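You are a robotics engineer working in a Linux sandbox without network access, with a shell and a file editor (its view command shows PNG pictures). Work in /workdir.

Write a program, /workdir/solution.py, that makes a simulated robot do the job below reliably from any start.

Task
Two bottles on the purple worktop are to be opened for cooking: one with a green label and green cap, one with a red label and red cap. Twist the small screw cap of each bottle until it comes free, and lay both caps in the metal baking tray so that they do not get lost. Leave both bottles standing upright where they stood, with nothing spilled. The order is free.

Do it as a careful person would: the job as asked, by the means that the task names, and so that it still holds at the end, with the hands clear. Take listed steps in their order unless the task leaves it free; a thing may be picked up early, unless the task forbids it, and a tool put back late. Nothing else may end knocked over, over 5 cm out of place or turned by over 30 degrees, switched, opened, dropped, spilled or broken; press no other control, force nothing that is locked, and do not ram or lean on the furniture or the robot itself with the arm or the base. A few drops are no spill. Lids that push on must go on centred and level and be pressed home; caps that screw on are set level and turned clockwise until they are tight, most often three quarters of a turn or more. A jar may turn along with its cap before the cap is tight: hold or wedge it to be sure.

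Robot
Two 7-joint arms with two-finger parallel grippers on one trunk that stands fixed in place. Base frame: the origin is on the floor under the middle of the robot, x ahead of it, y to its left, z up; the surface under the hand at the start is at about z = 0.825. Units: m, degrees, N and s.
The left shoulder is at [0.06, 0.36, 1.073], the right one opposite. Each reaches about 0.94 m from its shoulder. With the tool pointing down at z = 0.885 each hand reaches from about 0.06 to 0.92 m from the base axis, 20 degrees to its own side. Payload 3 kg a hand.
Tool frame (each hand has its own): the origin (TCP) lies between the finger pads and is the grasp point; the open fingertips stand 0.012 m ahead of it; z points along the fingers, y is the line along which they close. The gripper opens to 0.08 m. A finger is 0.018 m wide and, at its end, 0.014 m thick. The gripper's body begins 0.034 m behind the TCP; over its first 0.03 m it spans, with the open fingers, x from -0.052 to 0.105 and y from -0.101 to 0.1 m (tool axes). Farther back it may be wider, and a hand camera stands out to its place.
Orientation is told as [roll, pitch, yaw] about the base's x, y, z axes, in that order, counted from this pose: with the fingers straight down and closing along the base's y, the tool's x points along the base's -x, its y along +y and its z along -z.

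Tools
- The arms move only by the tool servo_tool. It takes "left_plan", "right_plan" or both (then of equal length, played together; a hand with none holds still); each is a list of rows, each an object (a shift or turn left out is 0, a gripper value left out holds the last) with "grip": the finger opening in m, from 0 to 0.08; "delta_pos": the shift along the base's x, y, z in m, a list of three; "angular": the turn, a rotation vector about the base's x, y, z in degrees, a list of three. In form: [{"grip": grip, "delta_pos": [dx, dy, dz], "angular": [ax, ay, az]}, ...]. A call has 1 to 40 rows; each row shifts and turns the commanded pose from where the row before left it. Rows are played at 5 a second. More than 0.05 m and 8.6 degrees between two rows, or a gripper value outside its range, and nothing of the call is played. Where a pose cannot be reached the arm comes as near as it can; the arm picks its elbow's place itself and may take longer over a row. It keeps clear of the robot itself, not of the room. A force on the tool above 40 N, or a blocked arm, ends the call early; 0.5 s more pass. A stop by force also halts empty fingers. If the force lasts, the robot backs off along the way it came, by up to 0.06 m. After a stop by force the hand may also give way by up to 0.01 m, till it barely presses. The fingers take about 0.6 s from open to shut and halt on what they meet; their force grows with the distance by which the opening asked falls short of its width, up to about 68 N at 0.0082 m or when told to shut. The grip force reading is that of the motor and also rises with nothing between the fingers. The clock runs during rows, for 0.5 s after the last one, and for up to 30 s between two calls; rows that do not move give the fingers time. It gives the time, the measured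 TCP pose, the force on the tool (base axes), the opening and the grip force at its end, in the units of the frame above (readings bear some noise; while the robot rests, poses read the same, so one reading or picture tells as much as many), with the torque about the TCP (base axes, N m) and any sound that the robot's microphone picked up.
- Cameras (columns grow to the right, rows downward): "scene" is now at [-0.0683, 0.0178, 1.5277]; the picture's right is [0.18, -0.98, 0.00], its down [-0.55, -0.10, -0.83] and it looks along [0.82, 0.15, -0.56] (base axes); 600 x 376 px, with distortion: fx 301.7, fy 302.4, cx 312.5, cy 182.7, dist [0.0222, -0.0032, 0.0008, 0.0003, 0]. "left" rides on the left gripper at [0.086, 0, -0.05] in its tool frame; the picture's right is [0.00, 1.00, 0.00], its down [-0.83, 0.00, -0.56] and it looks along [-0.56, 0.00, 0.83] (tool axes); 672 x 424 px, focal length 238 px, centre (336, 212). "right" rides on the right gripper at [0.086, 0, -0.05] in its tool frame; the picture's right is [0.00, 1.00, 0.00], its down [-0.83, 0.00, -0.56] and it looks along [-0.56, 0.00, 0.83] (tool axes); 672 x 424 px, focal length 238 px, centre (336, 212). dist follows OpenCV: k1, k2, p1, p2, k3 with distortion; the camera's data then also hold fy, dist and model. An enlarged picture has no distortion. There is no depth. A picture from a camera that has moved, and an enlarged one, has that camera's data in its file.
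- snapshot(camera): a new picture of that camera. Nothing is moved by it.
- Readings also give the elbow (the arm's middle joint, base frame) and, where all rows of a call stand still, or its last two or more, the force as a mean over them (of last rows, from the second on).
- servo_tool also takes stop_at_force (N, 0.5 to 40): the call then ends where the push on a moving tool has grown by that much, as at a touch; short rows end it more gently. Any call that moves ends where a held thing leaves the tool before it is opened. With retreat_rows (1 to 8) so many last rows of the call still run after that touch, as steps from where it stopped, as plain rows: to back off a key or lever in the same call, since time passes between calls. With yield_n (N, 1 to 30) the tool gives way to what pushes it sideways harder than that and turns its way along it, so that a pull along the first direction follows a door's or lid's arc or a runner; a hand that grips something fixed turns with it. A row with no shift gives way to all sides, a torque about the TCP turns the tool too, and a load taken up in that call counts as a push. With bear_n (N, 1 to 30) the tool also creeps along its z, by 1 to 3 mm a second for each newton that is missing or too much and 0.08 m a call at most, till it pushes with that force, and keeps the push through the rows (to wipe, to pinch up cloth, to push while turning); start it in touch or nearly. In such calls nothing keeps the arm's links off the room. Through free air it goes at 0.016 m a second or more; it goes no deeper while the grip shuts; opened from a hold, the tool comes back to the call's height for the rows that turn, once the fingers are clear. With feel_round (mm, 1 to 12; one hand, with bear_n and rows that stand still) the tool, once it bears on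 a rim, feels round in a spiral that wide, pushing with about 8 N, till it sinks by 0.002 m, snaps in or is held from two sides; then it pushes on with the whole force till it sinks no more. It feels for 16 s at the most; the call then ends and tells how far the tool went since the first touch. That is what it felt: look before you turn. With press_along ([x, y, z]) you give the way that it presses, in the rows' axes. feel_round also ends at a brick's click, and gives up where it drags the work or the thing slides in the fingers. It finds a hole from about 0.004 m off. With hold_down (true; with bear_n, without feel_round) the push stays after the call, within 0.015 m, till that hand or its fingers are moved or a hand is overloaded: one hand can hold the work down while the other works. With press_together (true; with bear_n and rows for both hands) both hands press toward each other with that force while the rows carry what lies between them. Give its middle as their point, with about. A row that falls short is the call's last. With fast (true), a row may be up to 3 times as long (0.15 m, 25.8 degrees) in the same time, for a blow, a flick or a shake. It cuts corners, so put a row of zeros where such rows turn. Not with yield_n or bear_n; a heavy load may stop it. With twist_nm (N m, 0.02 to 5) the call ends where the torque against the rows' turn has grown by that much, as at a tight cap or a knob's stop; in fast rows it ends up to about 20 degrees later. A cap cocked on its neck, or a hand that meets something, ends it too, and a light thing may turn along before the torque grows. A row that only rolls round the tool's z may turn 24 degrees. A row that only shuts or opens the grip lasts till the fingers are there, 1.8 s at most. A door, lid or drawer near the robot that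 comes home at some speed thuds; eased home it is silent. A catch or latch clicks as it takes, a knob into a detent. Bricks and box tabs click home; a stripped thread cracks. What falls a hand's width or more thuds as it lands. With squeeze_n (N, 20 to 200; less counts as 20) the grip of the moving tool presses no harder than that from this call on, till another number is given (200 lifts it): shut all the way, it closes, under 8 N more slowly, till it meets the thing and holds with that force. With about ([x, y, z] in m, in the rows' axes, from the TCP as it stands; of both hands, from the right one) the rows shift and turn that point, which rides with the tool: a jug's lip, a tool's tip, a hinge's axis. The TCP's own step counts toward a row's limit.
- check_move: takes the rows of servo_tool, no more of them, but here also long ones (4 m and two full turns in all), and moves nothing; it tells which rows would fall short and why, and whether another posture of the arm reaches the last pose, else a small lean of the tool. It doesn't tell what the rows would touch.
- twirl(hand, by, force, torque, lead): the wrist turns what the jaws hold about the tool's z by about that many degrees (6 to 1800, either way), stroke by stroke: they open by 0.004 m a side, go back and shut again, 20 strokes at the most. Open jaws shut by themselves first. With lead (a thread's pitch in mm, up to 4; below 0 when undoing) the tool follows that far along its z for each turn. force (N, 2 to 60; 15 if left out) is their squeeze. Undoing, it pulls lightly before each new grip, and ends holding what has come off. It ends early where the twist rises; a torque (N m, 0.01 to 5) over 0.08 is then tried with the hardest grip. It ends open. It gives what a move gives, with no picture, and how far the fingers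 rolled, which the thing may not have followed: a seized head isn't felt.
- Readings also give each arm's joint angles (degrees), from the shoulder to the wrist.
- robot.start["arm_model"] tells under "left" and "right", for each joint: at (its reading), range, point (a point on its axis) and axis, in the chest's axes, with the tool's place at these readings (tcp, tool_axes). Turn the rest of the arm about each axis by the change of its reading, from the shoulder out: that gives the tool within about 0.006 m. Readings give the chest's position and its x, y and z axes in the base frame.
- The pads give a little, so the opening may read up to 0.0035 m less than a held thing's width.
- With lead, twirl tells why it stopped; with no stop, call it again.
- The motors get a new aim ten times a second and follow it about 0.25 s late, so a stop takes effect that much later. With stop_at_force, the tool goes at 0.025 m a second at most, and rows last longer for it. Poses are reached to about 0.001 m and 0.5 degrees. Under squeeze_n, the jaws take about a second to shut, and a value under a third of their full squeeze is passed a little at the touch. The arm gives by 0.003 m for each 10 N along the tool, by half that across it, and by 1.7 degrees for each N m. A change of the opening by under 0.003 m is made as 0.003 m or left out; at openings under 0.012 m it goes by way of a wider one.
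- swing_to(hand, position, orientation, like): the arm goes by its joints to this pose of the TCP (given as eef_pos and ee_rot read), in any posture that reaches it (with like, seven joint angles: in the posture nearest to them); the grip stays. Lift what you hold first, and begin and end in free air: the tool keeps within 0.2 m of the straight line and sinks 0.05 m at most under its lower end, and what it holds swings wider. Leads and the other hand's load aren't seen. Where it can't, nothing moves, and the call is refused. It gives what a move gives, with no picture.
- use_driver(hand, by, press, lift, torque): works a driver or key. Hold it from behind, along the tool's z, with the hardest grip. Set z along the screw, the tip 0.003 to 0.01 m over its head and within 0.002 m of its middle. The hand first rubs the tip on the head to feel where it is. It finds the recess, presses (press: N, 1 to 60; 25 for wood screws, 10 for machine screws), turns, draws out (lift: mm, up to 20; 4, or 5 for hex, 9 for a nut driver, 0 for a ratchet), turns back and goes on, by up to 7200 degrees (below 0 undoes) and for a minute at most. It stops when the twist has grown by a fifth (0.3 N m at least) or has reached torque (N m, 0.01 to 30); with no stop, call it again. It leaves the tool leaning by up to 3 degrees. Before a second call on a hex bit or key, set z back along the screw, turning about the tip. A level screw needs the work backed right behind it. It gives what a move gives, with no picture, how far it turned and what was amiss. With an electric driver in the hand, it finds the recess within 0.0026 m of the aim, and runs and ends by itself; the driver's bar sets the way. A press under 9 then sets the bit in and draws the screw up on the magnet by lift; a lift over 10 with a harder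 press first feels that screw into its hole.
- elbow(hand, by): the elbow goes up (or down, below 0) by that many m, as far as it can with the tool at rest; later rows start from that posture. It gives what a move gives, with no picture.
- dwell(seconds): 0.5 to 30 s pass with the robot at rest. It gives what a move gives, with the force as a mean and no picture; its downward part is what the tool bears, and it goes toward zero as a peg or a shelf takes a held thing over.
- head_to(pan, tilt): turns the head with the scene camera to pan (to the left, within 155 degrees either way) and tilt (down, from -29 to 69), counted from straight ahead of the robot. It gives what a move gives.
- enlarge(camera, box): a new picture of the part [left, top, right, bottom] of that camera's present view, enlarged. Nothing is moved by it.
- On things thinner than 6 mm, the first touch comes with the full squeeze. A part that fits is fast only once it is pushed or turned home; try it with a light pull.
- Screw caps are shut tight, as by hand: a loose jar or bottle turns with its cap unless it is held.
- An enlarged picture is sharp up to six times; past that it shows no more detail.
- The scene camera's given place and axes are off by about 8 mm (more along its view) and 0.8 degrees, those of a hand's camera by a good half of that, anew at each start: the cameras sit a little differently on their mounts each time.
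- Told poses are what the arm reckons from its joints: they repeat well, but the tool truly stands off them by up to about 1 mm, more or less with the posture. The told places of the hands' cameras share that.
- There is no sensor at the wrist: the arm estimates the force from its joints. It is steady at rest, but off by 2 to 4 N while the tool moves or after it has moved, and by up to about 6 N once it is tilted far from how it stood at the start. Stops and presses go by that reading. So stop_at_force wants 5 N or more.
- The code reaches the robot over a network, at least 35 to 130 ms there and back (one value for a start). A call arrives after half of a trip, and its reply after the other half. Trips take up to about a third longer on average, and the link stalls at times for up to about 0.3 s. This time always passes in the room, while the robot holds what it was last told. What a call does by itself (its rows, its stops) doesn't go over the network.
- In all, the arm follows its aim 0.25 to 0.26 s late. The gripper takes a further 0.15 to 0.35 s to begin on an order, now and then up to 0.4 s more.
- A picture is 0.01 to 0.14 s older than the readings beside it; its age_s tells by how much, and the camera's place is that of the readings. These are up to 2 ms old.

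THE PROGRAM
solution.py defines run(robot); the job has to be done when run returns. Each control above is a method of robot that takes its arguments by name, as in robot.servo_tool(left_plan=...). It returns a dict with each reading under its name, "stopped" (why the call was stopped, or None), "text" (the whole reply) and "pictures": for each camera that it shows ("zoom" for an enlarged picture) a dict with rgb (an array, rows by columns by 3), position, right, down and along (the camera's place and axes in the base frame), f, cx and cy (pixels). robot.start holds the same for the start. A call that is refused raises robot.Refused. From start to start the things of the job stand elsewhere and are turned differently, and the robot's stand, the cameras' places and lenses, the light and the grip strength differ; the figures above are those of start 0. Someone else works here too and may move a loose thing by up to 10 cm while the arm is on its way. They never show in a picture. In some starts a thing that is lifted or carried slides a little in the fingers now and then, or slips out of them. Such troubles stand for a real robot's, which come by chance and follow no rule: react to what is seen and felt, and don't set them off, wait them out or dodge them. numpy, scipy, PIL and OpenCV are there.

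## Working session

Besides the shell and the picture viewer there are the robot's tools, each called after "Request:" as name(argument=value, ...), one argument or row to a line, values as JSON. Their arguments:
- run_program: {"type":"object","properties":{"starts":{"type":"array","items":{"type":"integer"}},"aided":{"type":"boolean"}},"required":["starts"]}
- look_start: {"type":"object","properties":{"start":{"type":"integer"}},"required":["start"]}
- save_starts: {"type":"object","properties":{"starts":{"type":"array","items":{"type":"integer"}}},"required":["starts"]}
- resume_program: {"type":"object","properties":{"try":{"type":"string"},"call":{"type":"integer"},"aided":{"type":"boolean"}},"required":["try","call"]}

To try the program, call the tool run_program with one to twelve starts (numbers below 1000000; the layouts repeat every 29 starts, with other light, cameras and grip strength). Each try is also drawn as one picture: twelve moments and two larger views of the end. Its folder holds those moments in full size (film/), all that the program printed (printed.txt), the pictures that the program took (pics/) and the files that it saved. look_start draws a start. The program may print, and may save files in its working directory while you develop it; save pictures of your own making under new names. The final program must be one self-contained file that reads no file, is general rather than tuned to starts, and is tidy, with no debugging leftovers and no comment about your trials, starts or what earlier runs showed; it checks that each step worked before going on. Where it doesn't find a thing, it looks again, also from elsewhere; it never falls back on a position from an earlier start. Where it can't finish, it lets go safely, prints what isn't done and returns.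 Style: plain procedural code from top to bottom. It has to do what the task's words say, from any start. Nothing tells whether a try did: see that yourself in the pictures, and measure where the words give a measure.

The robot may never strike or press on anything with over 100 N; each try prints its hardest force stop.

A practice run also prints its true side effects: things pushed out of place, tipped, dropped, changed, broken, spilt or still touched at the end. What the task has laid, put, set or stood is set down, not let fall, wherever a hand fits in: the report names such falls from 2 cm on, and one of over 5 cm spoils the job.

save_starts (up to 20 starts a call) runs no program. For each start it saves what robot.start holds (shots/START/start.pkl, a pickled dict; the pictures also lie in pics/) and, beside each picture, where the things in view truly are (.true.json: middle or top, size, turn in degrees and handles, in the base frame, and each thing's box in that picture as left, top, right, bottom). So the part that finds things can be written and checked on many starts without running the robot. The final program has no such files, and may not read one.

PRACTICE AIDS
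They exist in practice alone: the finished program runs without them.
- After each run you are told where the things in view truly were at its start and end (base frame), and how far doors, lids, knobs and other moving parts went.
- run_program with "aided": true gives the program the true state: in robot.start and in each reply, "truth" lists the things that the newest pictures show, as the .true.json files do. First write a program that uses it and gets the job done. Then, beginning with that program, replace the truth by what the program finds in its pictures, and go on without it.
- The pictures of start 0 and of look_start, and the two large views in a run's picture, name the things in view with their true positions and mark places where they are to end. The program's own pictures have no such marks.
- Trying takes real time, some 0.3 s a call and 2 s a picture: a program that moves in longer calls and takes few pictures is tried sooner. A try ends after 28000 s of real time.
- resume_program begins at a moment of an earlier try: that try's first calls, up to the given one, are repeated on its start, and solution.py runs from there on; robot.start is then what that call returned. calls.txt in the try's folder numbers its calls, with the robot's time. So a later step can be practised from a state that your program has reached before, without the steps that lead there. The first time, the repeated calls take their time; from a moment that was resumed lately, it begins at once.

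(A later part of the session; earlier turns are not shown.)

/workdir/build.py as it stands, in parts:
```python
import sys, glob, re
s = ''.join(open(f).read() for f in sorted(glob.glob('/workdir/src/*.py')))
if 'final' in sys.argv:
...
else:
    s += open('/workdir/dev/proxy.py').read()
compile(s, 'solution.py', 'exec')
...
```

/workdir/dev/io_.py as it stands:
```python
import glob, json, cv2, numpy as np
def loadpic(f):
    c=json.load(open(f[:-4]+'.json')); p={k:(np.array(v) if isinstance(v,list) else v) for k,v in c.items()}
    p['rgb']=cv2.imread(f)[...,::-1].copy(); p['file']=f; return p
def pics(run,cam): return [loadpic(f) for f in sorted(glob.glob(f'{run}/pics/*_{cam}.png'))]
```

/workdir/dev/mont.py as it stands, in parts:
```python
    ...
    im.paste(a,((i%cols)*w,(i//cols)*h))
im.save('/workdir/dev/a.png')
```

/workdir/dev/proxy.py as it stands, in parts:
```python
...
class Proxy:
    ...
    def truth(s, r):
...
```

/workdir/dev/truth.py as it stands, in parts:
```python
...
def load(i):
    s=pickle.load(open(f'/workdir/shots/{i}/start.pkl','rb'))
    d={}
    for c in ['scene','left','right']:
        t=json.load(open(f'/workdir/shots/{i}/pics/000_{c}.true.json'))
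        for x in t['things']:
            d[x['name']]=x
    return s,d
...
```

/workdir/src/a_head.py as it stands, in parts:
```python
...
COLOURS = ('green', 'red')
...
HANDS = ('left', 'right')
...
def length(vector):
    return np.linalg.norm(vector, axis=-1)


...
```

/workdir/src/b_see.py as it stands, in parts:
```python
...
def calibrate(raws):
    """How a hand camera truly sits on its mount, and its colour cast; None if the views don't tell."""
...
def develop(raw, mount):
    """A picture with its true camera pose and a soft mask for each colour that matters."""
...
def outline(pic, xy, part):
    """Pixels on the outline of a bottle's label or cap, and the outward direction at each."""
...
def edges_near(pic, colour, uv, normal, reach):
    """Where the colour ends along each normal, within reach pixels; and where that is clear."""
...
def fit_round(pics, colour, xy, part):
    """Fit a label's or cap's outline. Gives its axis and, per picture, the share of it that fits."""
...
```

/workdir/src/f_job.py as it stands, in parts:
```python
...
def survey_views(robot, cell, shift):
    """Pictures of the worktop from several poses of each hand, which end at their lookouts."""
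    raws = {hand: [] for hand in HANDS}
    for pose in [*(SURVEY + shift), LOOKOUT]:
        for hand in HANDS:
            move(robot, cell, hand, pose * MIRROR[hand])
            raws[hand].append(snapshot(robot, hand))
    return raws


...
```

```bash
cd /workdir && for s in 0 1 7 10 11 14 17 18 19 23 24 26; do echo "== $s"; grep -E "Trouble|# plan|STOP|TRUTH baking|REFUSED" runs/007_start$s/printed.txt | grep -v "the force on the tool changed by as much.*" | grep -v "come off its" | cut -c1-330; done; echo; sed -n '/# plan/,$p' runs/007_start7/printed.txt | sed -n '38,95p' | cut -c1-230
```

```text
== 0
      TRUTH baking tray [0.663, -0.138, 0.837] yaw 170.0 tilt 0
   # plan 4.8 L:g*(1.8,[[0.63, 0.38, -75.84], [0.56, 0.1, -75.84], [0.63, 0.38, -75.84]]) L:r*(3.0,[[0.81, 0.09, -37.96], [0.56, 0.1, -60.16], [0.81, 0.09, -37.96]])
   # plan 0.0 
== 1
      TRUTH baking tray [0.688, -0.414, 0.837] yaw 54.0 tilt 0
   # plan 4.6 L:g*(3.6,[[0.83, 0.28, -78.07], [0.74, -0.12, -87.7], [0.83, 0.28, -78.07]]) L:r*(1.0,[[0.55, 0.1, -70.03], [0.55, 0.1, -70.03], [0.55, 0.1, -70.03]])
   # plan 0.0 
== 7
      TRUTH baking tray [0.765, -0.524, 0.837] yaw -54.0 tilt 0
   # plan 7.5 L:g*(1.1,[[0.63, 0.05, -82.9], [0.63, 0.05, -82.9], [0.63, 0.05, -82.9]]) R:r(2.7,[[0.94, -0.17, 30.11], [0.66, -0.28, 30.11]]) L:r*(2.0,[[0.66, -0.28, -59.33], [0.66, -0.28, -59.33]]) R:r(1.7,[[0.66, -0.28, 37.17], [0.94, -0.17, 37.17]])
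Trouble: the red bottle is not in front of the hand
Trouble: the red bottle is not seen standing
Trouble: the red bottle is not seen standing
Trouble: the red bottle is not seen standing
== 10
      TRUTH baking tray [0.811, -0.28, 0.837] yaw 95.0 tilt 0
   # plan 4.7 L:r(1.3,[[0.58, -0.01, -65.41], [0.61, -0.22, -65.41]]) L:g*(2.0,[[0.86, 0.35, -54.6], [0.61, 0.04, -54.6], [0.86, 0.35, -54.6]]) L:r*(1.3,[[0.61, -0.22, -107.04], [0.61, -0.22, -107.04], [0.58, -0.01, -107.04]])
Trouble: the red bottle is not in front of the hand
   # plan 1.3 L:r*(1.3,[[0.61, -0.23, -77.04], [0.61, -0.23, -77.04], [0.58, -0.01, -77.04]])
Trouble: the right hand finds no free way down
   # plan 1.3 L:r(1.3,[[0.61, -0.23, -65.07], [0.58, -0.01, -65.07]])
   # plan 0.0 
== 11
      TRUTH baking tray [0.684, -0.515, 0.837] yaw 136.0 tilt 0
   # plan 3.3 L:g*(2.0,[[0.57, -0.08, -58.92], [0.56, -0.07, -58.92], [0.57, -0.08, -58.92]]) L:r*(1.3,[[0.69, -0.05, -111.3], [0.69, -0.05, -111.3], [0.69, -0.05, -111.3]])
   # plan 0.0 
== 14
      TRUTH baking tray [0.692, -0.49, 0.837] yaw 56.0 tilt 0
   # plan 4.2 L:g*(1.4,[[0.69, 0.1, -58.25], [0.61, 0.04, -58.25], [0.69, 0.1, -58.25]]) L:r*(2.7,[[0.68, -0.15, -51.69], [0.68, -0.15, -51.69], [0.68, -0.15, -51.69]])
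   # plan 0.0 
== 17
      TRUTH baking tray [0.777, -0.431, 0.837] yaw -23.0 tilt 0
   # plan 4.9 L:g(1.6,[[0.63, -0.04, -59.29], [0.91, 0.38, -59.29]]) L:r*(1.7,[[0.87, -0.08, -58.83], [0.69, -0.11, -58.83], [0.87, -0.08, -58.83]]) L:g*(1.6,[[0.91, 0.38, -58.99], [0.63, -0.04, -58.99], [0.63, -0.04, -58.99]])
   # plan 0.0 
== 18
      TRUTH baking tray [0.738, -0.473, 0.837] yaw -5.0 tilt 0
   # plan 3.4 L:g*(1.0,[[0.56, 0.1, -69.52], [0.56, 0.1, -69.52], [0.56, 0.1, -69.52]]) L:r*(2.4,[[0.56, -0.23, -127.6], [0.56, -0.23, -127.6], [0.56, -0.23, -127.6]])
66 swing_to REFUSED it found no way there; nothing moved
Trouble: it found no way there; nothing moved
   # plan 2.3 L:r*(2.3,[[0.56, -0.23, -127.58], [0.56, -0.23, -127.58], [0.56, -0.23, -127.58]])
89 swing_to REFUSED it found no way there; nothing moved
Trouble: it found no way there; nothing moved
   # plan 2.3 L:r*(2.3,[[0.56, -0.23, -127.58], [0.56, -0.23, -127.58], [0.56, -0.23, -127.58]])
112 swing_to REFUSED it found no way there; nothing moved
Trouble: it found no way there; nothing moved
   # plan 2.3 L:r*(2.3,[[0.56, -0.23, -127.58], [0.56, -0.23, -127.58], [0.56, -0.23, -127.58]])
135 swing_to REFUSED it found no way there; nothing moved
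Trouble: it found no way there; nothing moved
== 19
      TRUTH baking tray [0.779, -0.325, 0.837] yaw 74.0 tilt 0
   # plan 6.0 R:r(1.5,[[0.64, 0.09, 67.76], [0.9, -0.07, 67.76]]) L:g*(1.7,[[0.77, 0.2, -67.09], [0.65, -0.01, -67.09], [0.77, 0.2, -67.09]]) R:r(1.4,[[0.9, -0.07, 48.75], [0.65, -0.04, 48.75]]) L:r*(1.4,[[0.65, -0.04, -52.46], [0.65, -0.04, -52.46], [0.64, 0.09, -52.46]])
Trouble: the red bottle is not in front of the hand
   # plan 2.8 R:r(1.4,[[0.9, -0.08, 48.75], [0.65, -0.04, 48.75]]) L:r*(1.4,[[0.65, -0.04, -52.46], [0.65, -0.04, -52.46], [0.64, 0.09, -52.46]])
   # plan 0.0 
== 23
      TRUTH baking tray [0.68, -0.516, 0.837] yaw -104.0 tilt 0
   # plan 5.9 R:g(1.8,[[0.74, 0.08, 104.8], [0.61, -0.17, 70.75]]) L:g*(1.0,[[0.61, -0.17, -62.47], [0.61, -0.17, -62.47]]) R:g(1.7,[[0.61, -0.17, 66.75], [0.74, 0.08, 100.8]]) L:r*(1.4,[[0.64, 0.13, -51.89], [0.61, 0.07, -51.89], [0.64, 0.13, -51.89]])
21 swing_to REFUSED it found no way there; nothing moved
Trouble: it found no way there; nothing moved
   # plan 5.9 R:g(1.8,[[0.74, 0.08, 104.8], [0.61, -0.17, 70.75]]) L:g*(1.0,[[0.61, -0.17, -62.47], [0.61, -0.17, -62.47]]) R:g(1.7,[[0.61, -0.17, 66.75], [0.74, 0.08, 100.8]]) L:r*(1.4,[[0.64, 0.13, -51.9], [0.61, 0.07, -51.9], [0.64, 0.13, -51.9]])
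44 swing_to REFUSED it found no way there; nothing moved
Trouble: it found no way there; nothing moved
   # plan 5.9 R:g(1.8,[[0.74, 0.08, 104.8], [0.61, -0.17, 70.75]]) L:g*(1.0,[[0.61, -0.17, -62.47], [0.61, -0.17, -62.47]]) R:g(1.7,[[0.61, -0.17, 66.75], [0.74, 0.08, 100.8]]) L:r*(1.4,[[0.64, 0.13, -51.89], [0.61, 0.07, -51.89], [0.64, 0.13, -51.89]])
67 swing_to REFUSED it found no way there; nothing moved
Trouble: it found no way there; nothing moved
   # plan 6.0 R:g(1.8,[[0.74, 0.08, 98.8], [0.67, -0.23, 63.67]]) L:g*(1.0,[[0.67, -0.23, -62.53], [0.67, -0.23, -62.53]]) R:g(1.7,[[0.67, -0.23, 65.67], [0.74, 0.08, 100.8]]) L:r*(1.4,[[0.64, 0.13, -51.88], [0.61, 0.07, -51.88], [0.64, 0.13, -51.88]])
== 24
      TRUTH baking tray [0.74, -0.593, 0.837] yaw -100.0 tilt 0
   # plan 4.5 L:g*(1.1,[[0.59, 0.1, -104.16], [0.59, 0.1, -104.16], [0.59, 0.1, -104.16]]) L:r*(3.4,[[0.75, -0.08, -98.49], [0.73, -0.19, -98.49], [0.75, -0.08, -98.49]])
   # plan 0.0 
== 26
      TRUTH baking tray [0.682, -0.604, 0.837] yaw -86.0 tilt 0
   # plan 6.1 L:g(1.7,[[0.58, -0.26, -68.12], [0.91, 0.23, -68.12]]) L:r*(1.5,[[0.79, -0.21, -67.76], [0.73, -0.22, -67.76]]) R:r(1.2,[[0.73, -0.22, 41.49], [0.79, -0.21, 41.49]]) L:g*(1.8,[[0.91, 0.23, -69.07], [0.67, -0.13, -69.07], [0.58, -0.26, -69.07]])
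   # plan 0.0 

      TRUTH lid [0.63, 0.046, 1.076] yaw 90.0 tilt 1
46 t=81.3 twist_off>grip servo R [0.6295, 0.0468, 1.0795] [-0.1, 0.0, -124.5] F [-1.7, 0.1, -1.5] M [-0.15, -0.28, -0.17] w 0.0327 41.4 q [9, 32, 36, 78, -19, 76, -190]
47 t=83.7 twist_off servo R [0.6294, 0.0465, 1.102] [-0.1, 0.0, -124.5] F [-0.2, -0.2, -1.1] M [-0.07, -0.04, -0.21] w 0.0327 41.3 q [10, 32, 36, 75, -18, 79, -191]
      TRUTH lid [0.63, 0.046, 1.099] yaw 90.0 tilt 1
      TRUTH lid [0.94, -0.171, 1.068] yaw 21.0 tilt 0
48 t=85.0 twist_off servo R [0.6292, 0.0466, 1.1457] [-0.1, 0.0, -124.4] F [-0.3, 0.8, -1.1] M [-0.18, -0.18, -0.26] w 0.0327 41.2 q [11, 32, 36, 68, -18, 85, -191]
      TRUTH lid [0.629, 0.046, 1.142] yaw 90.0 tilt 1
   # way down 0.6050952283536252 0.002945189815067242 [  0.745  -0.435   1.145   0.      0.    143.735]
49 t=89.7 lay_cap servo R [0.7454, -0.4358, 1.146] [0.0, 0.1, 144.0] F [-1.0, 0.9, -0.7] M [-0.11, -0.07, 0.03] w 0.0327 40.2 q [-17, 26, 14, 72, -6, 82, -147]
      TRUTH lid [0.745, -0.436, 1.143] yaw -5.0 tilt 1
50 pic right lay_cap
51 t=92.3 lay_cap servo R [0.7452, -0.4353, 0.8956] [0.0, 0.1, 144.0] F [-1.2, -0.5, -0.2] M [0.13, -0.25, -0.2] w 0.0327 40.4 q [-17, 36, 12, 93, -10, 51, -145]
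      TRUTH lid [0.745, -0.436, 0.892] yaw -5.0 tilt 1
      TRUTH lid [0.94, -0.171, 1.068] yaw 21.0 tilt 0
52 pic right lay_cap
53 t=94.0 lay_cap servo R [0.7454, -0.4353, 0.8522] [0.0, 0.1, 144.0] F [-0.5, -0.1, 1.4] M [-0.08, -0.24, 0.04] w 0.0327 41.4 q [-16, 40, 12, 93, -11, 47, -144]
      TRUTH lid [0.745, -0.436, 0.849] yaw -5.0 tilt 1
54 t=97.5 lay_cap servo R [0.7454, -0.4352, 0.8416] [0.0, 0.1, 144.0] F [-0.9, 0.8, 1.2] M [-0.1, -0.18, 0.02] w 0.0327 40.5 q [-16, 42, 12, 93, -11, 46, -144] STOP: stopped in row 15 (right hand): the force on the tool changed by
      TRUTH lid [0.745, -0.436, 0.838] yaw -5.0 tilt 1
55 t=99.0 lay_cap>grip servo R [0.7454, -0.4352, 0.8416] [0.0, 0.1, 144.0] F [-0.8, 0.8, 1.3] M [-0.09, -0.18, 0.02] w 0.0597 0.1 q [-16, 42, 12, 93, -11, 46, -144]
56 t=100.8 lay_cap servo R [0.7448, -0.4354, 0.8949] [0.0, 0.0, 143.5] F [-0.8, -0.2, -1.7] M [-0.04, -0.14, -0.28] w 0.0597 0.1 q [-17, 36, 13, 93, -10, 51, -144]
57 pic right lay_cap
58 t=102.4 withdraw>grip servo R [0.7448, -0.4354, 0.8949] [0.0, 0.1, 143.5] F [-0.9, -0.2, -1.7] M [-0.05, -0.14, -0.29] w 0.0794 0.0 q [-17, 36, 13, 93, -10, 51, -144]
59 t=105.0 withdraw servo R [0.7445, -0.4349, 1.1447] [0.0, 0.1, 143.5] F [-0.7, 0.4, -1.4] M [-0.09, -0.21, -0.16] w 0.0794 0.1 q [-18, 26, 15, 73, -7, 82, -146]
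60 t=110.8 withdraw servo R [0.4402, -0.4002, 1.2801] [-0.2, -18.0, 28.1] F [-0.8, -0.3, -0.8] M [0.02, -0.32, -0.03] w 0.0794 0.0 q [-28, -40, 11, 128, 20, 80, -49]
61 t=111.9 withdraw>set_down servo L [0.6288, 0.0498, 0.9562] [0.7, -78.2, -83.4] F [-1.3, 2.3, 5.1] M [0.07, 0.32, 0.43] w 0.0631 52.5 q [3, 26, 13, 117, 97, 63, -143]
62 t=113.9 withdraw>grip servo L [0.6288, 0.0499, 0.9562] [0.7, -78.2, -83.4] F [-1.2, 1.7, 1.9] M [0.09, 0.25, 0.47] w 0.0802 0.2 q [3, 26, 13, 117, 97, 63, -143]
63 t=116.9 withdraw servo L [0.6192, 0.1288, 0.9542] [0.7, -78.2, -83.4] F [-0.6, 0.9, 1.5] M [0.08, -0.08, 0.21] w 0.0802 0.1 q [-2, 23, 9, 122, 92, 70, -144]
64 t=119.7 withdraw servo L [0.6187, 0.1288, 1.2397] [0.8, -78.2, -83.4] F [-1.0, 2.4, 0.9] M [0.11, 0.08, 0.28] w 0.0802 0.1 q [-3, -2, 9, 116, 84, 74, -112]
65 t=122.3 withdraw>swing swing L [0.4398, 0.4004, 1.2799] [0.1, -18.1, -28.1] F [1.5, 0.0, 0.2] M [0.17, 0.14, -0.08] w 0.0802 0.1 q [0, -40, -8, 129, 5, 76, -35]
66 t=125.0 take_bottle>swing swing R [0.8676, -0.2133, 1.2398] [0.0, -78.0, 30.2] F [-1.2, -1.3, 1.0] M [-0.38, -0.04, 0.31] w 0.0794 0.1 q [-2, 27, 19, 79, 91, 13, -103]
67 t=126.1 take_bottle servo R [0.8679, -0.213, 1.1997] [-0.2, -78.0, 30.4] F [-1.5, -0.8, 0.9] M [-0.44, -0.09, 0.16] w 0.0794 0.0 q [-4, 29, 20, 80, 100, 13, -114]
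68 pic right take_bottle>watch
69 pic left take_bottle>watch
   # watch green [-0.428  0.402]
   # watch red [-1.029  0.903]
70 t=127.9 take_bottle servo R [0.8679, -0.2132, 1.1062] [-0.1, -78.0, 30.4] F [-0.4, -1.0, 0.2] M [-0.38, -0.12, 0.41] w 0.0794 0.1 q [-4, 34, 20, 82, 120, 18, -135]
71 pic right take_bottle>watch
72 pic left take_bottle>watch
   # watch green [-0.631  0.407]
   # watch red [-1.778  0.946]
73 t=129.9 take_bottle servo R [0.8682, -0.2134, 0.956] [-0.2, -78.0, 30.5] F [-0.1, -1.0, 0.6] M [-0.37, -0.09, 0.39] w 0.0794 0.1 q [-2, 45, 14, 83, 135, 28, -154]
74 pic right take_bottle>watch
75 pic left take_bottle>watch
   # watch green [-0.441  0.302]
   # watch red [-0.791 -0.486]
   # label 0.05 [ 939.554 -171.509] [0.679]
76 t=131.7 take_bottle servo R [0.893, -0.1986, 0.9558] [-0.1, -78.0, 30.4] F [-0.7, -1.8, -0.2] M [-0.39, -0.29, 0.29] w 0.0794 0.0 q [-1, 50, 15, 74, 132, 24, -151]
77 pic right take_bottle
   # label 0.025 [ 939.6   -171.581] [0.679]
78 t=133.4 take_bottle servo R [0.9146, -0.1864, 0.9561] [-0.2, -77.9, 30.5] F [-1.5, -0.9, 0.4] M [-0.43, -0.19, 0.25] w 0.0794 0.1 q [2, 55, 15, 65, 128, 21, -146]
79 pic right take_bottle
   # label 0.0 [ 939.897 -171.531] [0.536]
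80 t=135.1 take_bottle servo R [0.9368, -0.1738, 0.956] [-0.2, -77.9, 30.4] F [-1.6, -1.6, 0.6] M [-0.48, -0.1, 0.34] w 0.0794 0.0 q [5, 62, 13, 54, 121, 18, -138]
81 pic right take_bottle
82 t=136.7 take_bottle>grip servo R [0.9368, -0.1733, 0.9563] [-0.9, -78.0, 31.1] F [-1.7, -0.8, 0.9] M [-0.44, -0.24, 0.37] w 0.0638 52.6 q [5, 62, 13, 54, 121, 18, -138]
83 pic left carry>watch
   # watch green [-0.445  0.35 ]
```

View /workdir/runs/007_start7/film.png

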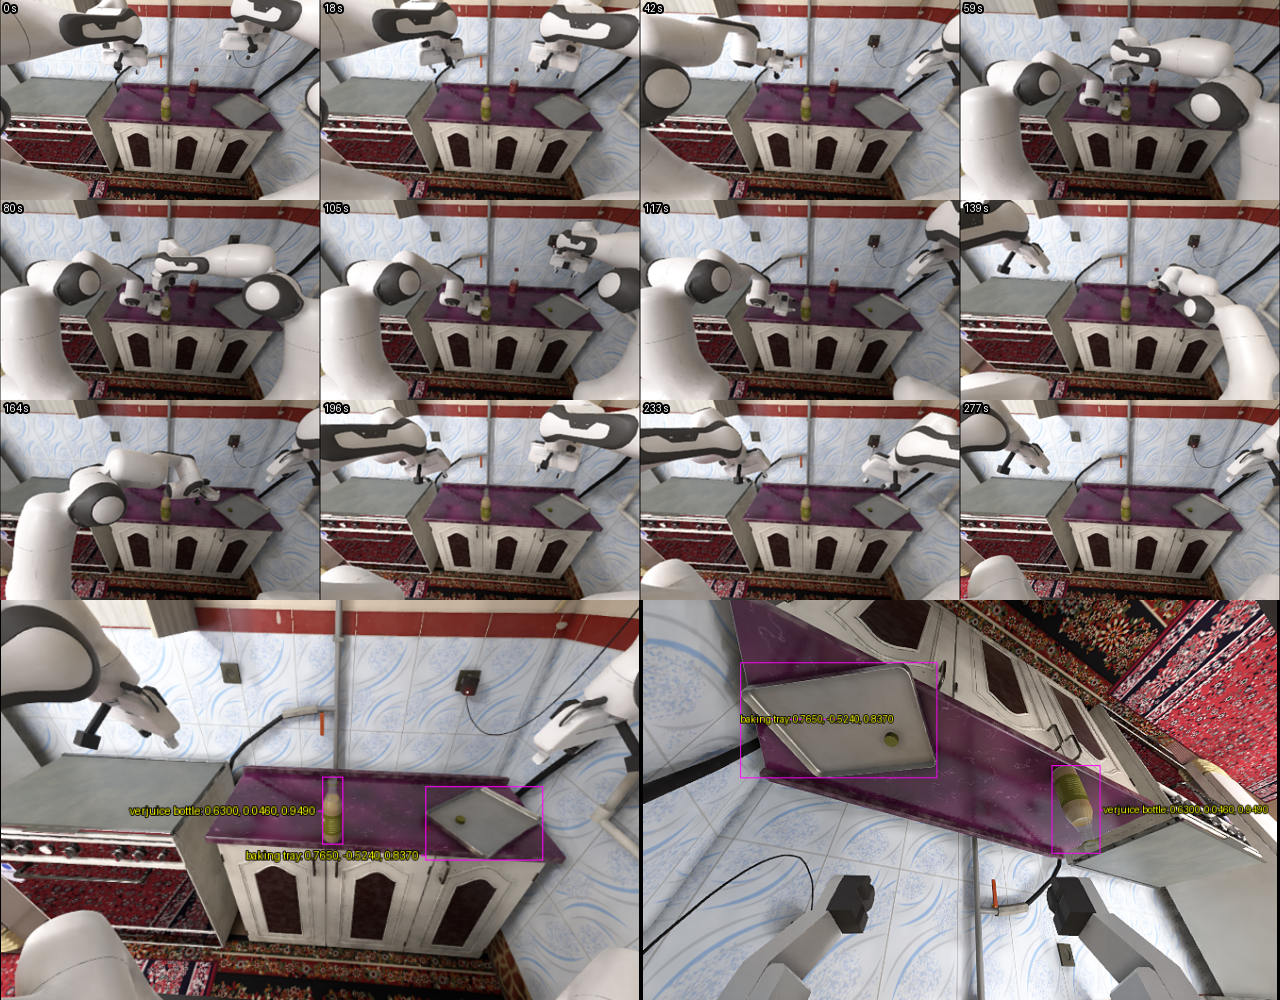

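```bash
cd /workdir && cat > dev/seg.sh <<'EOF'
#!/bin/bash
# seg.sh file from to : log lines between call numbers
awk -v a=$2 -v b=$3 '/^[0-9]+ /{n=$1} n>=a && n<=b' $1 | grep -v "TRUTH lid" | grep -v "# watch" | grep -v " pic " | sed -e 's/ M \[[^]]*\]//' -e 's/the force on the tool changed by as much.*/FORCE/' | cut -c1-${4:-200}
EOF
chmod +x dev/seg.sh; dev/seg.sh runs/007_start7/printed.txt 84 93; echo == 1; grep -n "verjuice" runs/007_start1/printed.txt; dev/seg.sh runs/007_start1/printed.txt 65 73; echo == 10;  dev/seg.sh runs/007_start10/printed.txt 37 46; grep -E "label|vinegar|Trouble" runs/007_start10/printed.txt; echo == 19; grep -E "label|vinegar|Trouble" runs/007_start19/printed.txt; echo == 17;  grep -E "verjuice|Trouble" runs/007_start17/printed.txt
```

```text
84 t=139.1 carry servo R [0.937, -0.1739, 0.9713] [-0.7, -78.2, 31.0] F [-2.4, 0.0, 2.9] w 0.0635 52.8 q [5, 60, 13, 55, 120, 18, -137]
85 t=144.7 carry servo R [0.6525, -0.2872, 0.9711] [-1.0, -79.0, 31.1] F [2.2, 1.2, 6.4] w 0.0631 50.6 q [-13, 11, 14, 136, 141, 50, -162]
      TRUTH vinegar bottle [0.66, -0.284, 0.95] yaw 16.0 tilt 20
86 t=146.5 carry>set_down servo R [0.6523, -0.2869, 0.9712] [-1.4, -78.8, 31.5] F [0.9, -0.7, -0.7] w 0.0631 51.1 q [-13, 10, 14, 136, 142, 50, -162] STOP: stopped in row 6 (right hand): FORCE
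87 t=148.2 withdraw>set_down servo R [0.652, -0.2876, 0.9714] [0.1, -78.4, 30.0] F [0.0, 0.5, -2.6] w 0.0631 50.9 q [-13, 10, 13, 136, 141, 49, -161] STOP: stopped in row 6 (right hand): FORCE
88 t=149.8 withdraw>grip servo R [0.652, -0.2876, 0.9715] [1.0, -77.9, 29.1] F [-1.0, -0.1, 0.6] w 0.0802 0.1 q [-13, 10, 14, 136, 141, 48, -161]
89 t=152.6 withdraw servo R [0.5832, -0.3274, 0.9717] [0.9, -78.0, 29.2] F [-2.1, -0.5, 0.3] w 0.0802 0.0 q [-16, 1, 10, 150, 136, 55, -159]
      TRUTH vinegar bottle [0.626, -0.307, 0.943] yaw 14.0 tilt 35
90 t=155.1 withdraw servo R [0.5825, -0.3275, 1.2399] [0.9, -77.9, 29.1] F [-1.4, -2.0, -0.9] w 0.0802 0.1 q [-12, -28, 10, 141, 107, 35, -113] heard: thud, thud, thud, thud
      TRUTH vinegar bottle [0.181, -0.226, 0.037] yaw 112.0 tilt 90
91 t=158.3 withdraw>swing swing R [0.4396, -0.4004, 1.2802] [-0.2, -18.2, 28.0] F [-0.3, 0.7, 0.7] w 0.0802 0.1 q [1, -40, -8, 129, 5, 76, -35]
      TRUTH vinegar bottle [0.185, -0.231, 0.037] yaw 117.0 tilt 90
92 t=161.4 take_bottle>swing swing L [0.6118, -0.2128, 1.2392] [0.6, -78.2, -59.8] F [-0.1, 3.0, 0.9] w 0.0802 0.1 q [35, 23, 19, 82, 107, 5, -116]
93 t=162.6 take_bottle servo L [0.6121, -0.2124, 1.2] [0.5, -78.2, -59.8] F [0.8, 3.1, 1.2] w 0.0802 0.1 q [35, 24, 17, 83, 120, 8, -129]
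== 1
1:      TRUTH verjuice bottle [0.827, 0.279, 0.949] yaw -41.0 tilt 0
38:      TRUTH verjuice bottle [0.826, 0.279, 0.96] yaw -40.0 tilt 0
41:      TRUTH verjuice bottle [0.735, -0.129, 0.96] yaw -44.0 tilt 1
45:      TRUTH verjuice bottle [0.735, -0.129, 0.949] yaw -44.0 tilt 1
87:      TRUTH verjuice bottle [0.735, -0.13, 0.959] yaw -45.0 tilt 1
89:      TRUTH verjuice bottle [0.828, 0.267, 0.95] yaw -38.0 tilt 3
93:      TRUTH verjuice bottle [0.825, 0.263, 0.949] yaw -38.0 tilt 1
66 t=122.0 carry servo L [0.7347, -0.1213, 0.9676] [-0.4, -77.8, -87.5] F [1.2, -1.4, -12.1] w 0.0629 44.6 q [9, 54, 27, 74, 77, 48, -122]
      TRUTH verjuice bottle [0.735, -0.13, 0.959] yaw -45.0 tilt 1
67 t=129.1 carry servo L [0.8252, 0.2825, 0.9702] [-1.3, -78.3, -76.8] F [0.8, -4.2, 0.4] w 0.0629 50.1 q [-19, 52, 17, 74, 71, 74, -122]
      TRUTH verjuice bottle [0.828, 0.267, 0.95] yaw -38.0 tilt 3
68 t=131.3 carry>set_down servo L [0.8254, 0.2827, 0.9702] [-1.6, -78.3, -76.5] F [1.8, -4.5, -4.2] w 0.0629 50.4 q [-19, 52, 17, 74, 71, 74, -122] STOP: stopped in row 8 (left hand): FORCE
69 t=133.1 withdraw>set_down servo L [0.8256, 0.2828, 0.9702] [-0.9, -77.7, -77.2] F [0.4, -3.3, -4.1] w 0.0629 50.0 q [-19, 52, 17, 74, 70, 73, -122] STOP: stopped in row 6 (left hand): FORCE
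70 t=135.1 withdraw>grip servo L [0.8256, 0.2828, 0.9702] [-1.0, -77.7, -77.2] F [2.6, -2.5, -1.3] w 0.0799 0.1 q [-19, 52, 17, 74, 70, 73, -122]
      TRUTH verjuice bottle [0.825, 0.263, 0.949] yaw -38.0 tilt 1
71 t=138.1 withdraw servo L [0.8088, 0.3615, 0.9698] [-0.9, -77.7, -77.2] F [1.6, 0.1, -1.4] w 0.0799 0.1 q [-25, 52, 15, 74, 68, 80, -122]
72 t=140.7 withdraw servo L [0.8086, 0.3618, 1.2398] [-0.3, -78.1, -77.8] F [2.5, 0.5, -2.8] w 0.0799 0.1 q [-27, 38, 18, 63, 68, 87, -98]
73 t=143.7 withdraw>swing swing L [0.4401, 0.3998, 1.2796] [0.0, -18.1, -28.1] F [0.6, -1.0, -1.1] w 0.0799 0.0 q [0, -40, -8, 129, 5, 76, -35]
== 10
37 t=54.9 take_bottle>grip servo L [0.5764, -0.004, 0.9564] [0.0, -77.9, -65.2] F [0.1, -0.3, 0.5] w 0.0635 54.9 q [14, 18, 14, 128, 130, 50, -157]
39 t=56.5 carry servo L [0.5763, -0.0042, 0.9677] [-0.1, -77.8, -65.2] F [0.7, -1.6, -7.6] w 0.0635 54.2 q [14, 16, 14, 128, 130, 49, -156]
      TRUTH vinegar bottle [0.578, -0.008, 0.96] yaw -17.0 tilt 0
40 t=60.7 carry servo L [0.6035, -0.2215, 0.9678] [-0.1, -77.8, -65.2] F [1.0, -0.9, -7.0] w 0.0635 54.3 q [30, 40, 18, 90, 140, 28, -160]
      TRUTH vinegar bottle [0.605, -0.225, 0.961] yaw -17.0 tilt 0
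41 t=63.8 carry>set_down servo L [0.6033, -0.2214, 0.9563] [0.0, -77.8, -65.3] F [-0.6, -1.9, 1.5] w 0.0635 54.4 q [31, 41, 18, 90, 141, 29, -161]
      TRUTH vinegar bottle [0.605, -0.225, 0.949] yaw -17.0 tilt 0
42 t=64.8 withdraw>set_down servo L [0.6033, -0.2214, 0.9563] [0.0, -77.9, -65.3] F [1.6, -3.4, 3.0] w 0.0635 54.3 q [31, 41, 18, 90, 141, 29, -161]
43 t=67.2 withdraw>grip servo L [0.6033, -0.2214, 0.9562] [0.0, -77.9, -65.2] F [-0.2, -2.2, 0.3] w 0.08 0.0 q [31, 41, 18, 90, 141, 29, -161]
44 t=69.9 withdraw servo L [0.5699, -0.149, 0.9544] [0.0, -77.9, -65.2] F [0.2, -1.7, 0.6] w 0.08 0.1 q [26, 30, 17, 110, 143, 38, -163]
45 t=72.7 withdraw servo L [0.5698, -0.1485, 1.24] [0.0, -77.8, -65.2] F [0.4, -0.9, -0.8] w 0.08 0.0 q [25, 8, 22, 103, 109, 18, -117]
46 t=75.9 withdraw>swing swing L [0.4396, 0.4, 1.2799] [0.2, -18.0, -27.9] F [0.8, 0.6, 0.2] w 0.08 0.0 q [1, -40, -8, 129, 5, 76, -35]
      TRUTH vinegar bottle [0.578, -0.008, 0.949] yaw -17.0 tilt 0
   # label 0.05 [577.937  -8.421] [0.518]
   # label 0.025 [578.096  -8.127] [0.5]
   # label 0.0 [577.812  -8.024] [0.589]
      TRUTH vinegar bottle [0.578, -0.008, 0.96] yaw -17.0 tilt 0
      TRUTH vinegar bottle [0.605, -0.225, 0.961] yaw -17.0 tilt 0
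      TRUTH vinegar bottle [0.605, -0.225, 0.949] yaw -17.0 tilt 0
   # label 0.05 [859.602 351.557] [0.429]
   # label 0.025 [859.618 351.427] [0.429]
   # label 0.0 [860.21 349.34] [0.357]
   # label 0.05 [ 605.112 -224.966] [0.375]
   # label 0.025 [ 604.465 -229.526] [0.429]
   # label 0.0 [ 603.755 -228.177] [0.214]
Trouble: the red bottle is not in front of the hand
   # label 0.05 [ 605.153 -223.776] [0.464]
   # label 0.025 [ 605.029 -225.663] [0.375]
   # label 0.0 [ 604.565 -228.112] [0.482]
Trouble: the right hand finds no free way down
   # label 0.05 [ 604.898 -225.813] [0.518]
   # label 0.025 [ 605.034 -226.153] [0.518]
   # label 0.0 [ 604.963 -225.793] [0.518]
      TRUTH vinegar bottle [0.605, -0.226, 0.961] yaw -17.0 tilt 0
      TRUTH vinegar bottle [0.578, -0.008, 0.961] yaw -17.0 tilt 0
      TRUTH vinegar bottle [0.578, -0.008, 0.949] yaw -17.0 tilt 0
== 19
      TRUTH vinegar bottle [0.643, 0.092, 0.949] yaw -65.0 tilt 0
   # label 0.05 [643.897  91.342] [0.536]
   # label 0.025 [643.217  91.14 ] [0.464]
   # label 0.0 [643.621  91.656] [0.321]
      TRUTH vinegar bottle [0.643, 0.092, 0.96] yaw -66.0 tilt 0
      TRUTH vinegar bottle [0.899, -0.075, 0.96] yaw -66.0 tilt 0
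      TRUTH vinegar bottle [0.9, -0.075, 0.949] yaw -66.0 tilt 0
   # label 0.05 [762.727 196.629] [0.536]
   # label 0.025 [762.671 197.001] [0.607]
   # label 0.0 [762.675 196.448] [0.571]
   # label 0.05 [900.384 -75.243] [0.607]
   # label 0.025 [900.188 -75.507] [0.643]
   # label 0.0 [900.193 -75.61 ] [0.25]
Trouble: the red bottle is not in front of the hand
   # label 0.05 [900.22  -75.378] [0.589]
   # label 0.025 [900.12  -75.482] [0.571]
   # label 0.0 [899.87  -75.628] [0.357]
      TRUTH vinegar bottle [0.9, -0.075, 0.961] yaw -66.0 tilt 0
      TRUTH vinegar bottle [0.65, -0.044, 0.961] yaw -66.0 tilt 0
      TRUTH vinegar bottle [0.65, -0.045, 0.949] yaw -66.0 tilt 0
   # label 0.05 [647.558 -44.   ] [0.554]
   # label 0.025 [647.736 -44.07 ] [0.571]
   # label 0.0 [647.538 -44.084] [0.571]
      TRUTH vinegar bottle [0.649, -0.046, 0.96] yaw -66.0 tilt 0
      TRUTH vinegar bottle [0.645, 0.09, 0.961] yaw -66.0 tilt 0
      TRUTH vinegar bottle [0.645, 0.09, 0.949] yaw -66.0 tilt 0
== 17
      TRUTH verjuice bottle [0.629, -0.044, 0.949] yaw -36.0 tilt 0
      TRUTH verjuice bottle [0.63, -0.044, 0.96] yaw -36.0 tilt 0
      TRUTH verjuice bottle [0.907, 0.373, 0.959] yaw -41.0 tilt 1
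      TRUTH verjuice bottle [0.907, 0.373, 0.949] yaw -41.0 tilt 0
      TRUTH verjuice bottle [0.907, 0.373, 0.96] yaw -41.0 tilt 0
      TRUTH verjuice bottle [0.63, -0.044, 0.955] yaw -44.0 tilt 1
      TRUTH verjuice bottle [0.631, -0.044, 0.949] yaw -44.0 tilt 1
```

```bash
cd /workdir && cat > dev/runs.py <<'EOF'
import sys,time,pickle,re,os,glob; sys.path.insert(0,'/workdir/dev')
exec(open('/workdir/dev/io_.py').read())
for f in sorted(glob.glob('/workdir/src/*.py')): exec(open(f).read())
def debug(*a): pass
np.set_printoptions(precision=2, suppress=True, linewidth=200)
NAME={'green':'verjuice bottle','red':'vinegar bottle'}
def load_run(run):
    """list of dicts: call, hand, who, raw, truth ; and mounts"""
    snaps=[int(l.split()[0]) for l in open(run+'/calls.txt') if 'snapshot' in l]
    files=[f for f in sorted(glob.glob(run+'/pics/*.png')) if not os.path.basename(f).startswith('000')]
    log=run+'/log.txt' if os.path.exists(run+'/log.txt') else run+'/printed.txt'
    who={}; truth={}; at={}; n=0
    for l in open(log):
        m=re.match(r'(\d+) ',l)
        if m:
            for k in range(n,int(m.group(1))): at[k]=dict(truth)
            n=int(m.group(1))
            if ' pic ' in l: who[n]=l.split()[3]
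        m=re.match(r'\s+TRUTH (.*?) \[(.*?)\] yaw (\S+) tilt (\S+)',l)
        if m: truth[m.group(1)]=np.array(eval(m.group(2))+(float(m.group(3)),float(m.group(4))))
    out=[{'call':c,'hand':f[:-4].split('_')[-1],'who':who.get(c,'survey'),'raw':loadpic(f),'truth':at.get(c,truth)} for c,f in zip(snaps,files)]
    mf='/workdir/dev/m_'+os.path.basename(run)+'.pkl'
    if not os.path.exists(mf):
        pickle.dump({h:calibrate([loadpic(f'{run}/pics/000_{h}.png')]+[o['raw'] for o in out[:10] if o['hand']==h]) for h in HANDS},open(mf,'wb'))
    M=pickle.load(open(mf,'rb'))
    for o in out: o['pic']=develop(o['raw'],M[o['hand']])
    return out
def draw(o,colour,xy,part):
    im=cv2.resize(o['raw']['rgb'],None,fx=1,fy=1).copy(); uv,n=outline(o['pic'],xy,part)
    e,c=edges_near(o['pic'],colour,uv,n,6)
    for p,q,k in zip(uv,e,c):
        if np.all(np.abs(p)<2000):
            cv2.circle(im,tuple(int(x) for x in p.round()),1,(0,255,255),-1)
            if k: cv2.circle(im,tuple(int(x) for x in q.round()),3,(255,255,0),1)
    return im
def sheet(ims,cols,sc=0.75):
    ims=[cv2.resize(i,None,fx=sc,fy=sc,interpolation=cv2.INTER_AREA) for i in ims]
    while len(ims)%cols: ims.append(ims[0]*0)
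    cv2.imwrite('/workdir/dev/a.png',np.vstack([np.hstack(ims[i:i+cols]) for i in range(0,len(ims),cols)])[...,::-1])
EOF
cat > dev/t12.py <<'EOF'
exec(open('dev/runs.py').read())
bad=[]
for run in sorted(glob.glob('runs/00[67]_*')):
    R=load_run(run); line=[]
    for o in R:
        if not o['who'].startswith('take_bottle') or o['pic']['place'][2]>0.9: continue
        d={c:o['truth'][NAME[c]][:2]-o['pic']['place'][:2] for c in COLOURS}
        fw=o['pic']['axes'][:2,2]/length(o['pic']['axes'][:2,2])
        c=min(COLOURS,key=lambda c:length(d[c]-0.1*fw)); tr=o['truth'][NAME[c]][:2]
        if length(d[c])>0.2: continue
        xy,f=fit_round([o['pic']],c,tr+[0.002,-0.002],'label')
        e=xy-tr; line.append(('| '+c[0]+' ' if length(d[c])>0.14 else '')+f"{e@fw*1000:.1f}/{(fw[0]*e[1]-fw[1]*e[0])*1000:.1f}({f[0]:.1f})")
        if f[0]<0.36 and length(d[c])>0.08: bad.append(draw(o,c,xy,'label'))
    print(run[5:],' '.join(line))
sheet(bad[:9],3)
EOF
python3 dev/t12.py; grep -B6 "no free way" runs/007_start10/printed.txt | cut -c1-220; grep twirl runs/007*/printed.txt | sed -e 's/.*q \[/[/' | awk '{print $7,$(NF-2),$NF}' | tr '\n' ';'
```

```text
006_start22 | g 0.3/-1.1(0.8) 0.1/-1.2(0.8) 0.5/-1.0(0.7) 0.5/-1.1(0.4) | r -0.1/-1.2(0.9) -0.0/-1.3(0.9) 0.3/-1.1(0.8) 0.4/-1.0(0.4)
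007_start0 | g -0.8/-0.4(0.7) -1.2/-0.1(0.7) 0.0/-0.3(0.6) 0.3/-0.2(0.5) | r -1.1/-0.8(0.4) 0.1/-0.2(0.4) -0.5/-0.7(0.5) 0.3/-0.2(0.4)
007_start1 | g -3.2/-1.0(0.6) -1.6/-0.7(0.6) -1.1/-0.7(0.6) -0.8/-0.7(0.5) | r -2.2/-0.5(0.6) -2.0/-0.4(0.6) -1.8/-0.8(0.6) -1.4/-0.3(0.4)
007_start10 | r 0.3/-0.2(0.5) 0.2/0.0(0.5) -0.0/-0.2(0.6) -0.5/0.3(0.4) | g -0.8/0.0(0.5) -0.6/-0.1(0.4) -0.4/-0.1(0.5) -0.0/-0.0(0.4) | r 0.1/0.1(0.4) 4.3/0.7(0.4) 3.5/-0.3(0.2) | r -1.2/0.4(0.5) 0.7/-0.1(0.4) 2.9/-1.1(0.5) 2.0/-0.7(0.3) | r 0.7/-0.4(0.5) 1.1/-0.5(0.5) 0.2/-0.2(0.6) 0.3/-0.1(0.4)
007_start11 | g -0.6/0.2(0.9) -0.5/0.3(0.9) -0.3/0.3(0.8) -0.2/0.1(0.5) | r 0.2/-0.1(0.5) -0.1/0.0(0.4) -0.3/-0.1(0.4) -0.0/-0.3(0.2)
007_start14 | g -0.2/-0.9(0.5) -0.4/-1.0(0.5) -0.4/-0.8(0.6) 0.0/-0.8(0.4) | r -2.4/-0.4(0.4) -2.4/-0.4(0.4) -1.3/-1.0(0.5) -0.2/-0.8(0.4)
007_start17 | g -1.2/0.9(0.7) -1.2/0.8(0.7) -0.6/0.9(0.7) -0.0/0.9(0.4) | r -0.9/0.9(0.6) -0.3/0.8(0.4) 1.3/0.3(0.3) -0.5/1.4(0.3) | g -2.2/0.4(0.7) -1.5/0.6(0.7) -1.0/0.5(0.5) 3.4/-1.6(0.3)
007_start18 | g -0.5/0.1(0.7) 0.5/0.2(0.7) 0.3/0.2(0.6) 3.3/-0.7(0.4)
007_start19 | r -0.3/-1.1(0.5) -0.7/-0.5(0.4) -0.1/-0.7(0.3) 1.2/-0.3(0.2) | g -1.7/-1.8(0.6) -1.8/-1.8(0.6) -1.3/-2.0(0.6) -0.2/-2.4(0.3) | r 0.0/-0.4(0.6) -0.2/-0.5(0.7) -0.4/-0.6(0.3) | r -0.1/-0.4(0.6) -0.3/-0.4(0.6) -0.5/-0.4(0.4) 1.7/0.4(0.1) | r -2.3/-1.3(0.6) -2.2/-1.2(0.6) -2.2/-1.4(0.6) -1.6/-1.5(0.4)
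007_start23 | g -1.6/-0.5(0.4) -1.7/-0.1(0.4) | g -1.1/-0.1(1.0) -0.7/-0.2(1.0) | g -1.1/-0.2(0.5) -1.3/-0.1(0.5) | r -0.2/-0.7(1.0) -0.5/-0.7(0.9)
007_start24 | g -2.2/-0.1(0.8) -1.8/0.0(0.9) -1.3/-0.0(0.8) -1.8/-0.2(0.4) | r -1.7/0.1(0.9) -1.8/0.1(0.9) -1.7/0.3(0.8) -1.6/0.0(0.4)
007_start26 | g -0.8/-0.9(0.8) -0.6/-0.9(0.8) -0.5/-0.8(0.8) -0.3/-1.0(0.6) | r -0.3/-1.1(0.6) -0.4/-1.1(0.6) -0.1/-0.9(0.4) -0.4/-1.0(0.4) | r -0.6/-0.5(0.5) -0.5/-0.7(0.4) -1.3/-0.5(0.5) 0.7/-0.0(0.2) | g 0.2/-1.1(0.8) 0.1/-1.0(0.7) -0.0/-1.0(0.6) 0.0/-1.0(0.5)
007_start7 | g 0.4/-0.6(0.8) 0.7/-0.7(0.9) 0.4/-0.4(0.7) 0.8/-0.4(0.4) | r -0.6/-0.2(0.7) -0.7/-0.3(0.7) -0.3/-0.4(0.5) 1.8/-0.1(0.3)
      TRUTH lid [0.796, -0.383, 0.837] yaw -1.0 tilt 0
162 t=272.7 twist_off>grip servo R [0.6042, -0.2264, 1.0789] [0.0, 0.1, -156.1] F [-1.9, 0.8, -1.2] M [-0.02, -0.27, -0.22] w 0.0324 43.1 q [-6, 2, 20, 115, -1, 63, -190]
163 t=275.1 twist_off servo R [0.604, -0.2262, 1.1021] [0.0, 0.1, -156.1] F [-0.1, 1.4, -0.2] M [-0.12, 0.05, -0.23] w 0.0324 43.6 q [-6, 1, 19, 113, 0, 66, -190]
      TRUTH lid [0.604, -0.226, 1.099] yaw -106.0 tilt 0
164 t=276.4 twist_off servo R [0.6038, -0.2264, 1.1449] [0.0, 0.1, -156.1] F [-0.4, 1.0, -0.3] M [0.0, 0.09, -0.21] w 0.0324 43.2 q [-5, 0, 19, 108, 0, 72, -190]
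      TRUTH lid [0.604, -0.226, 1.142] yaw -106.0 tilt 0
Trouble: the right hand finds no free way down
-185] -390.0 3;-195] -240.0 2;-185] -210.0 2;-196] -240.0 2;-194] -220.0 2;-190] -210.0 2;-189] -390.0 3;-191] -230.0 2;-191] -220.0 2;-205] -240.0 2;-193] -220.0 2;-194] -240.0 2;-198] -230.0 2;-198] -230.0 2;-199] -230.0 2;-186] -210.0 2;-195] -230.0 2;-189] -220.0 2;-192] -230.0 2;-186] -390.0 3;-192] -220.0 2;-190] -220.0 2;
```

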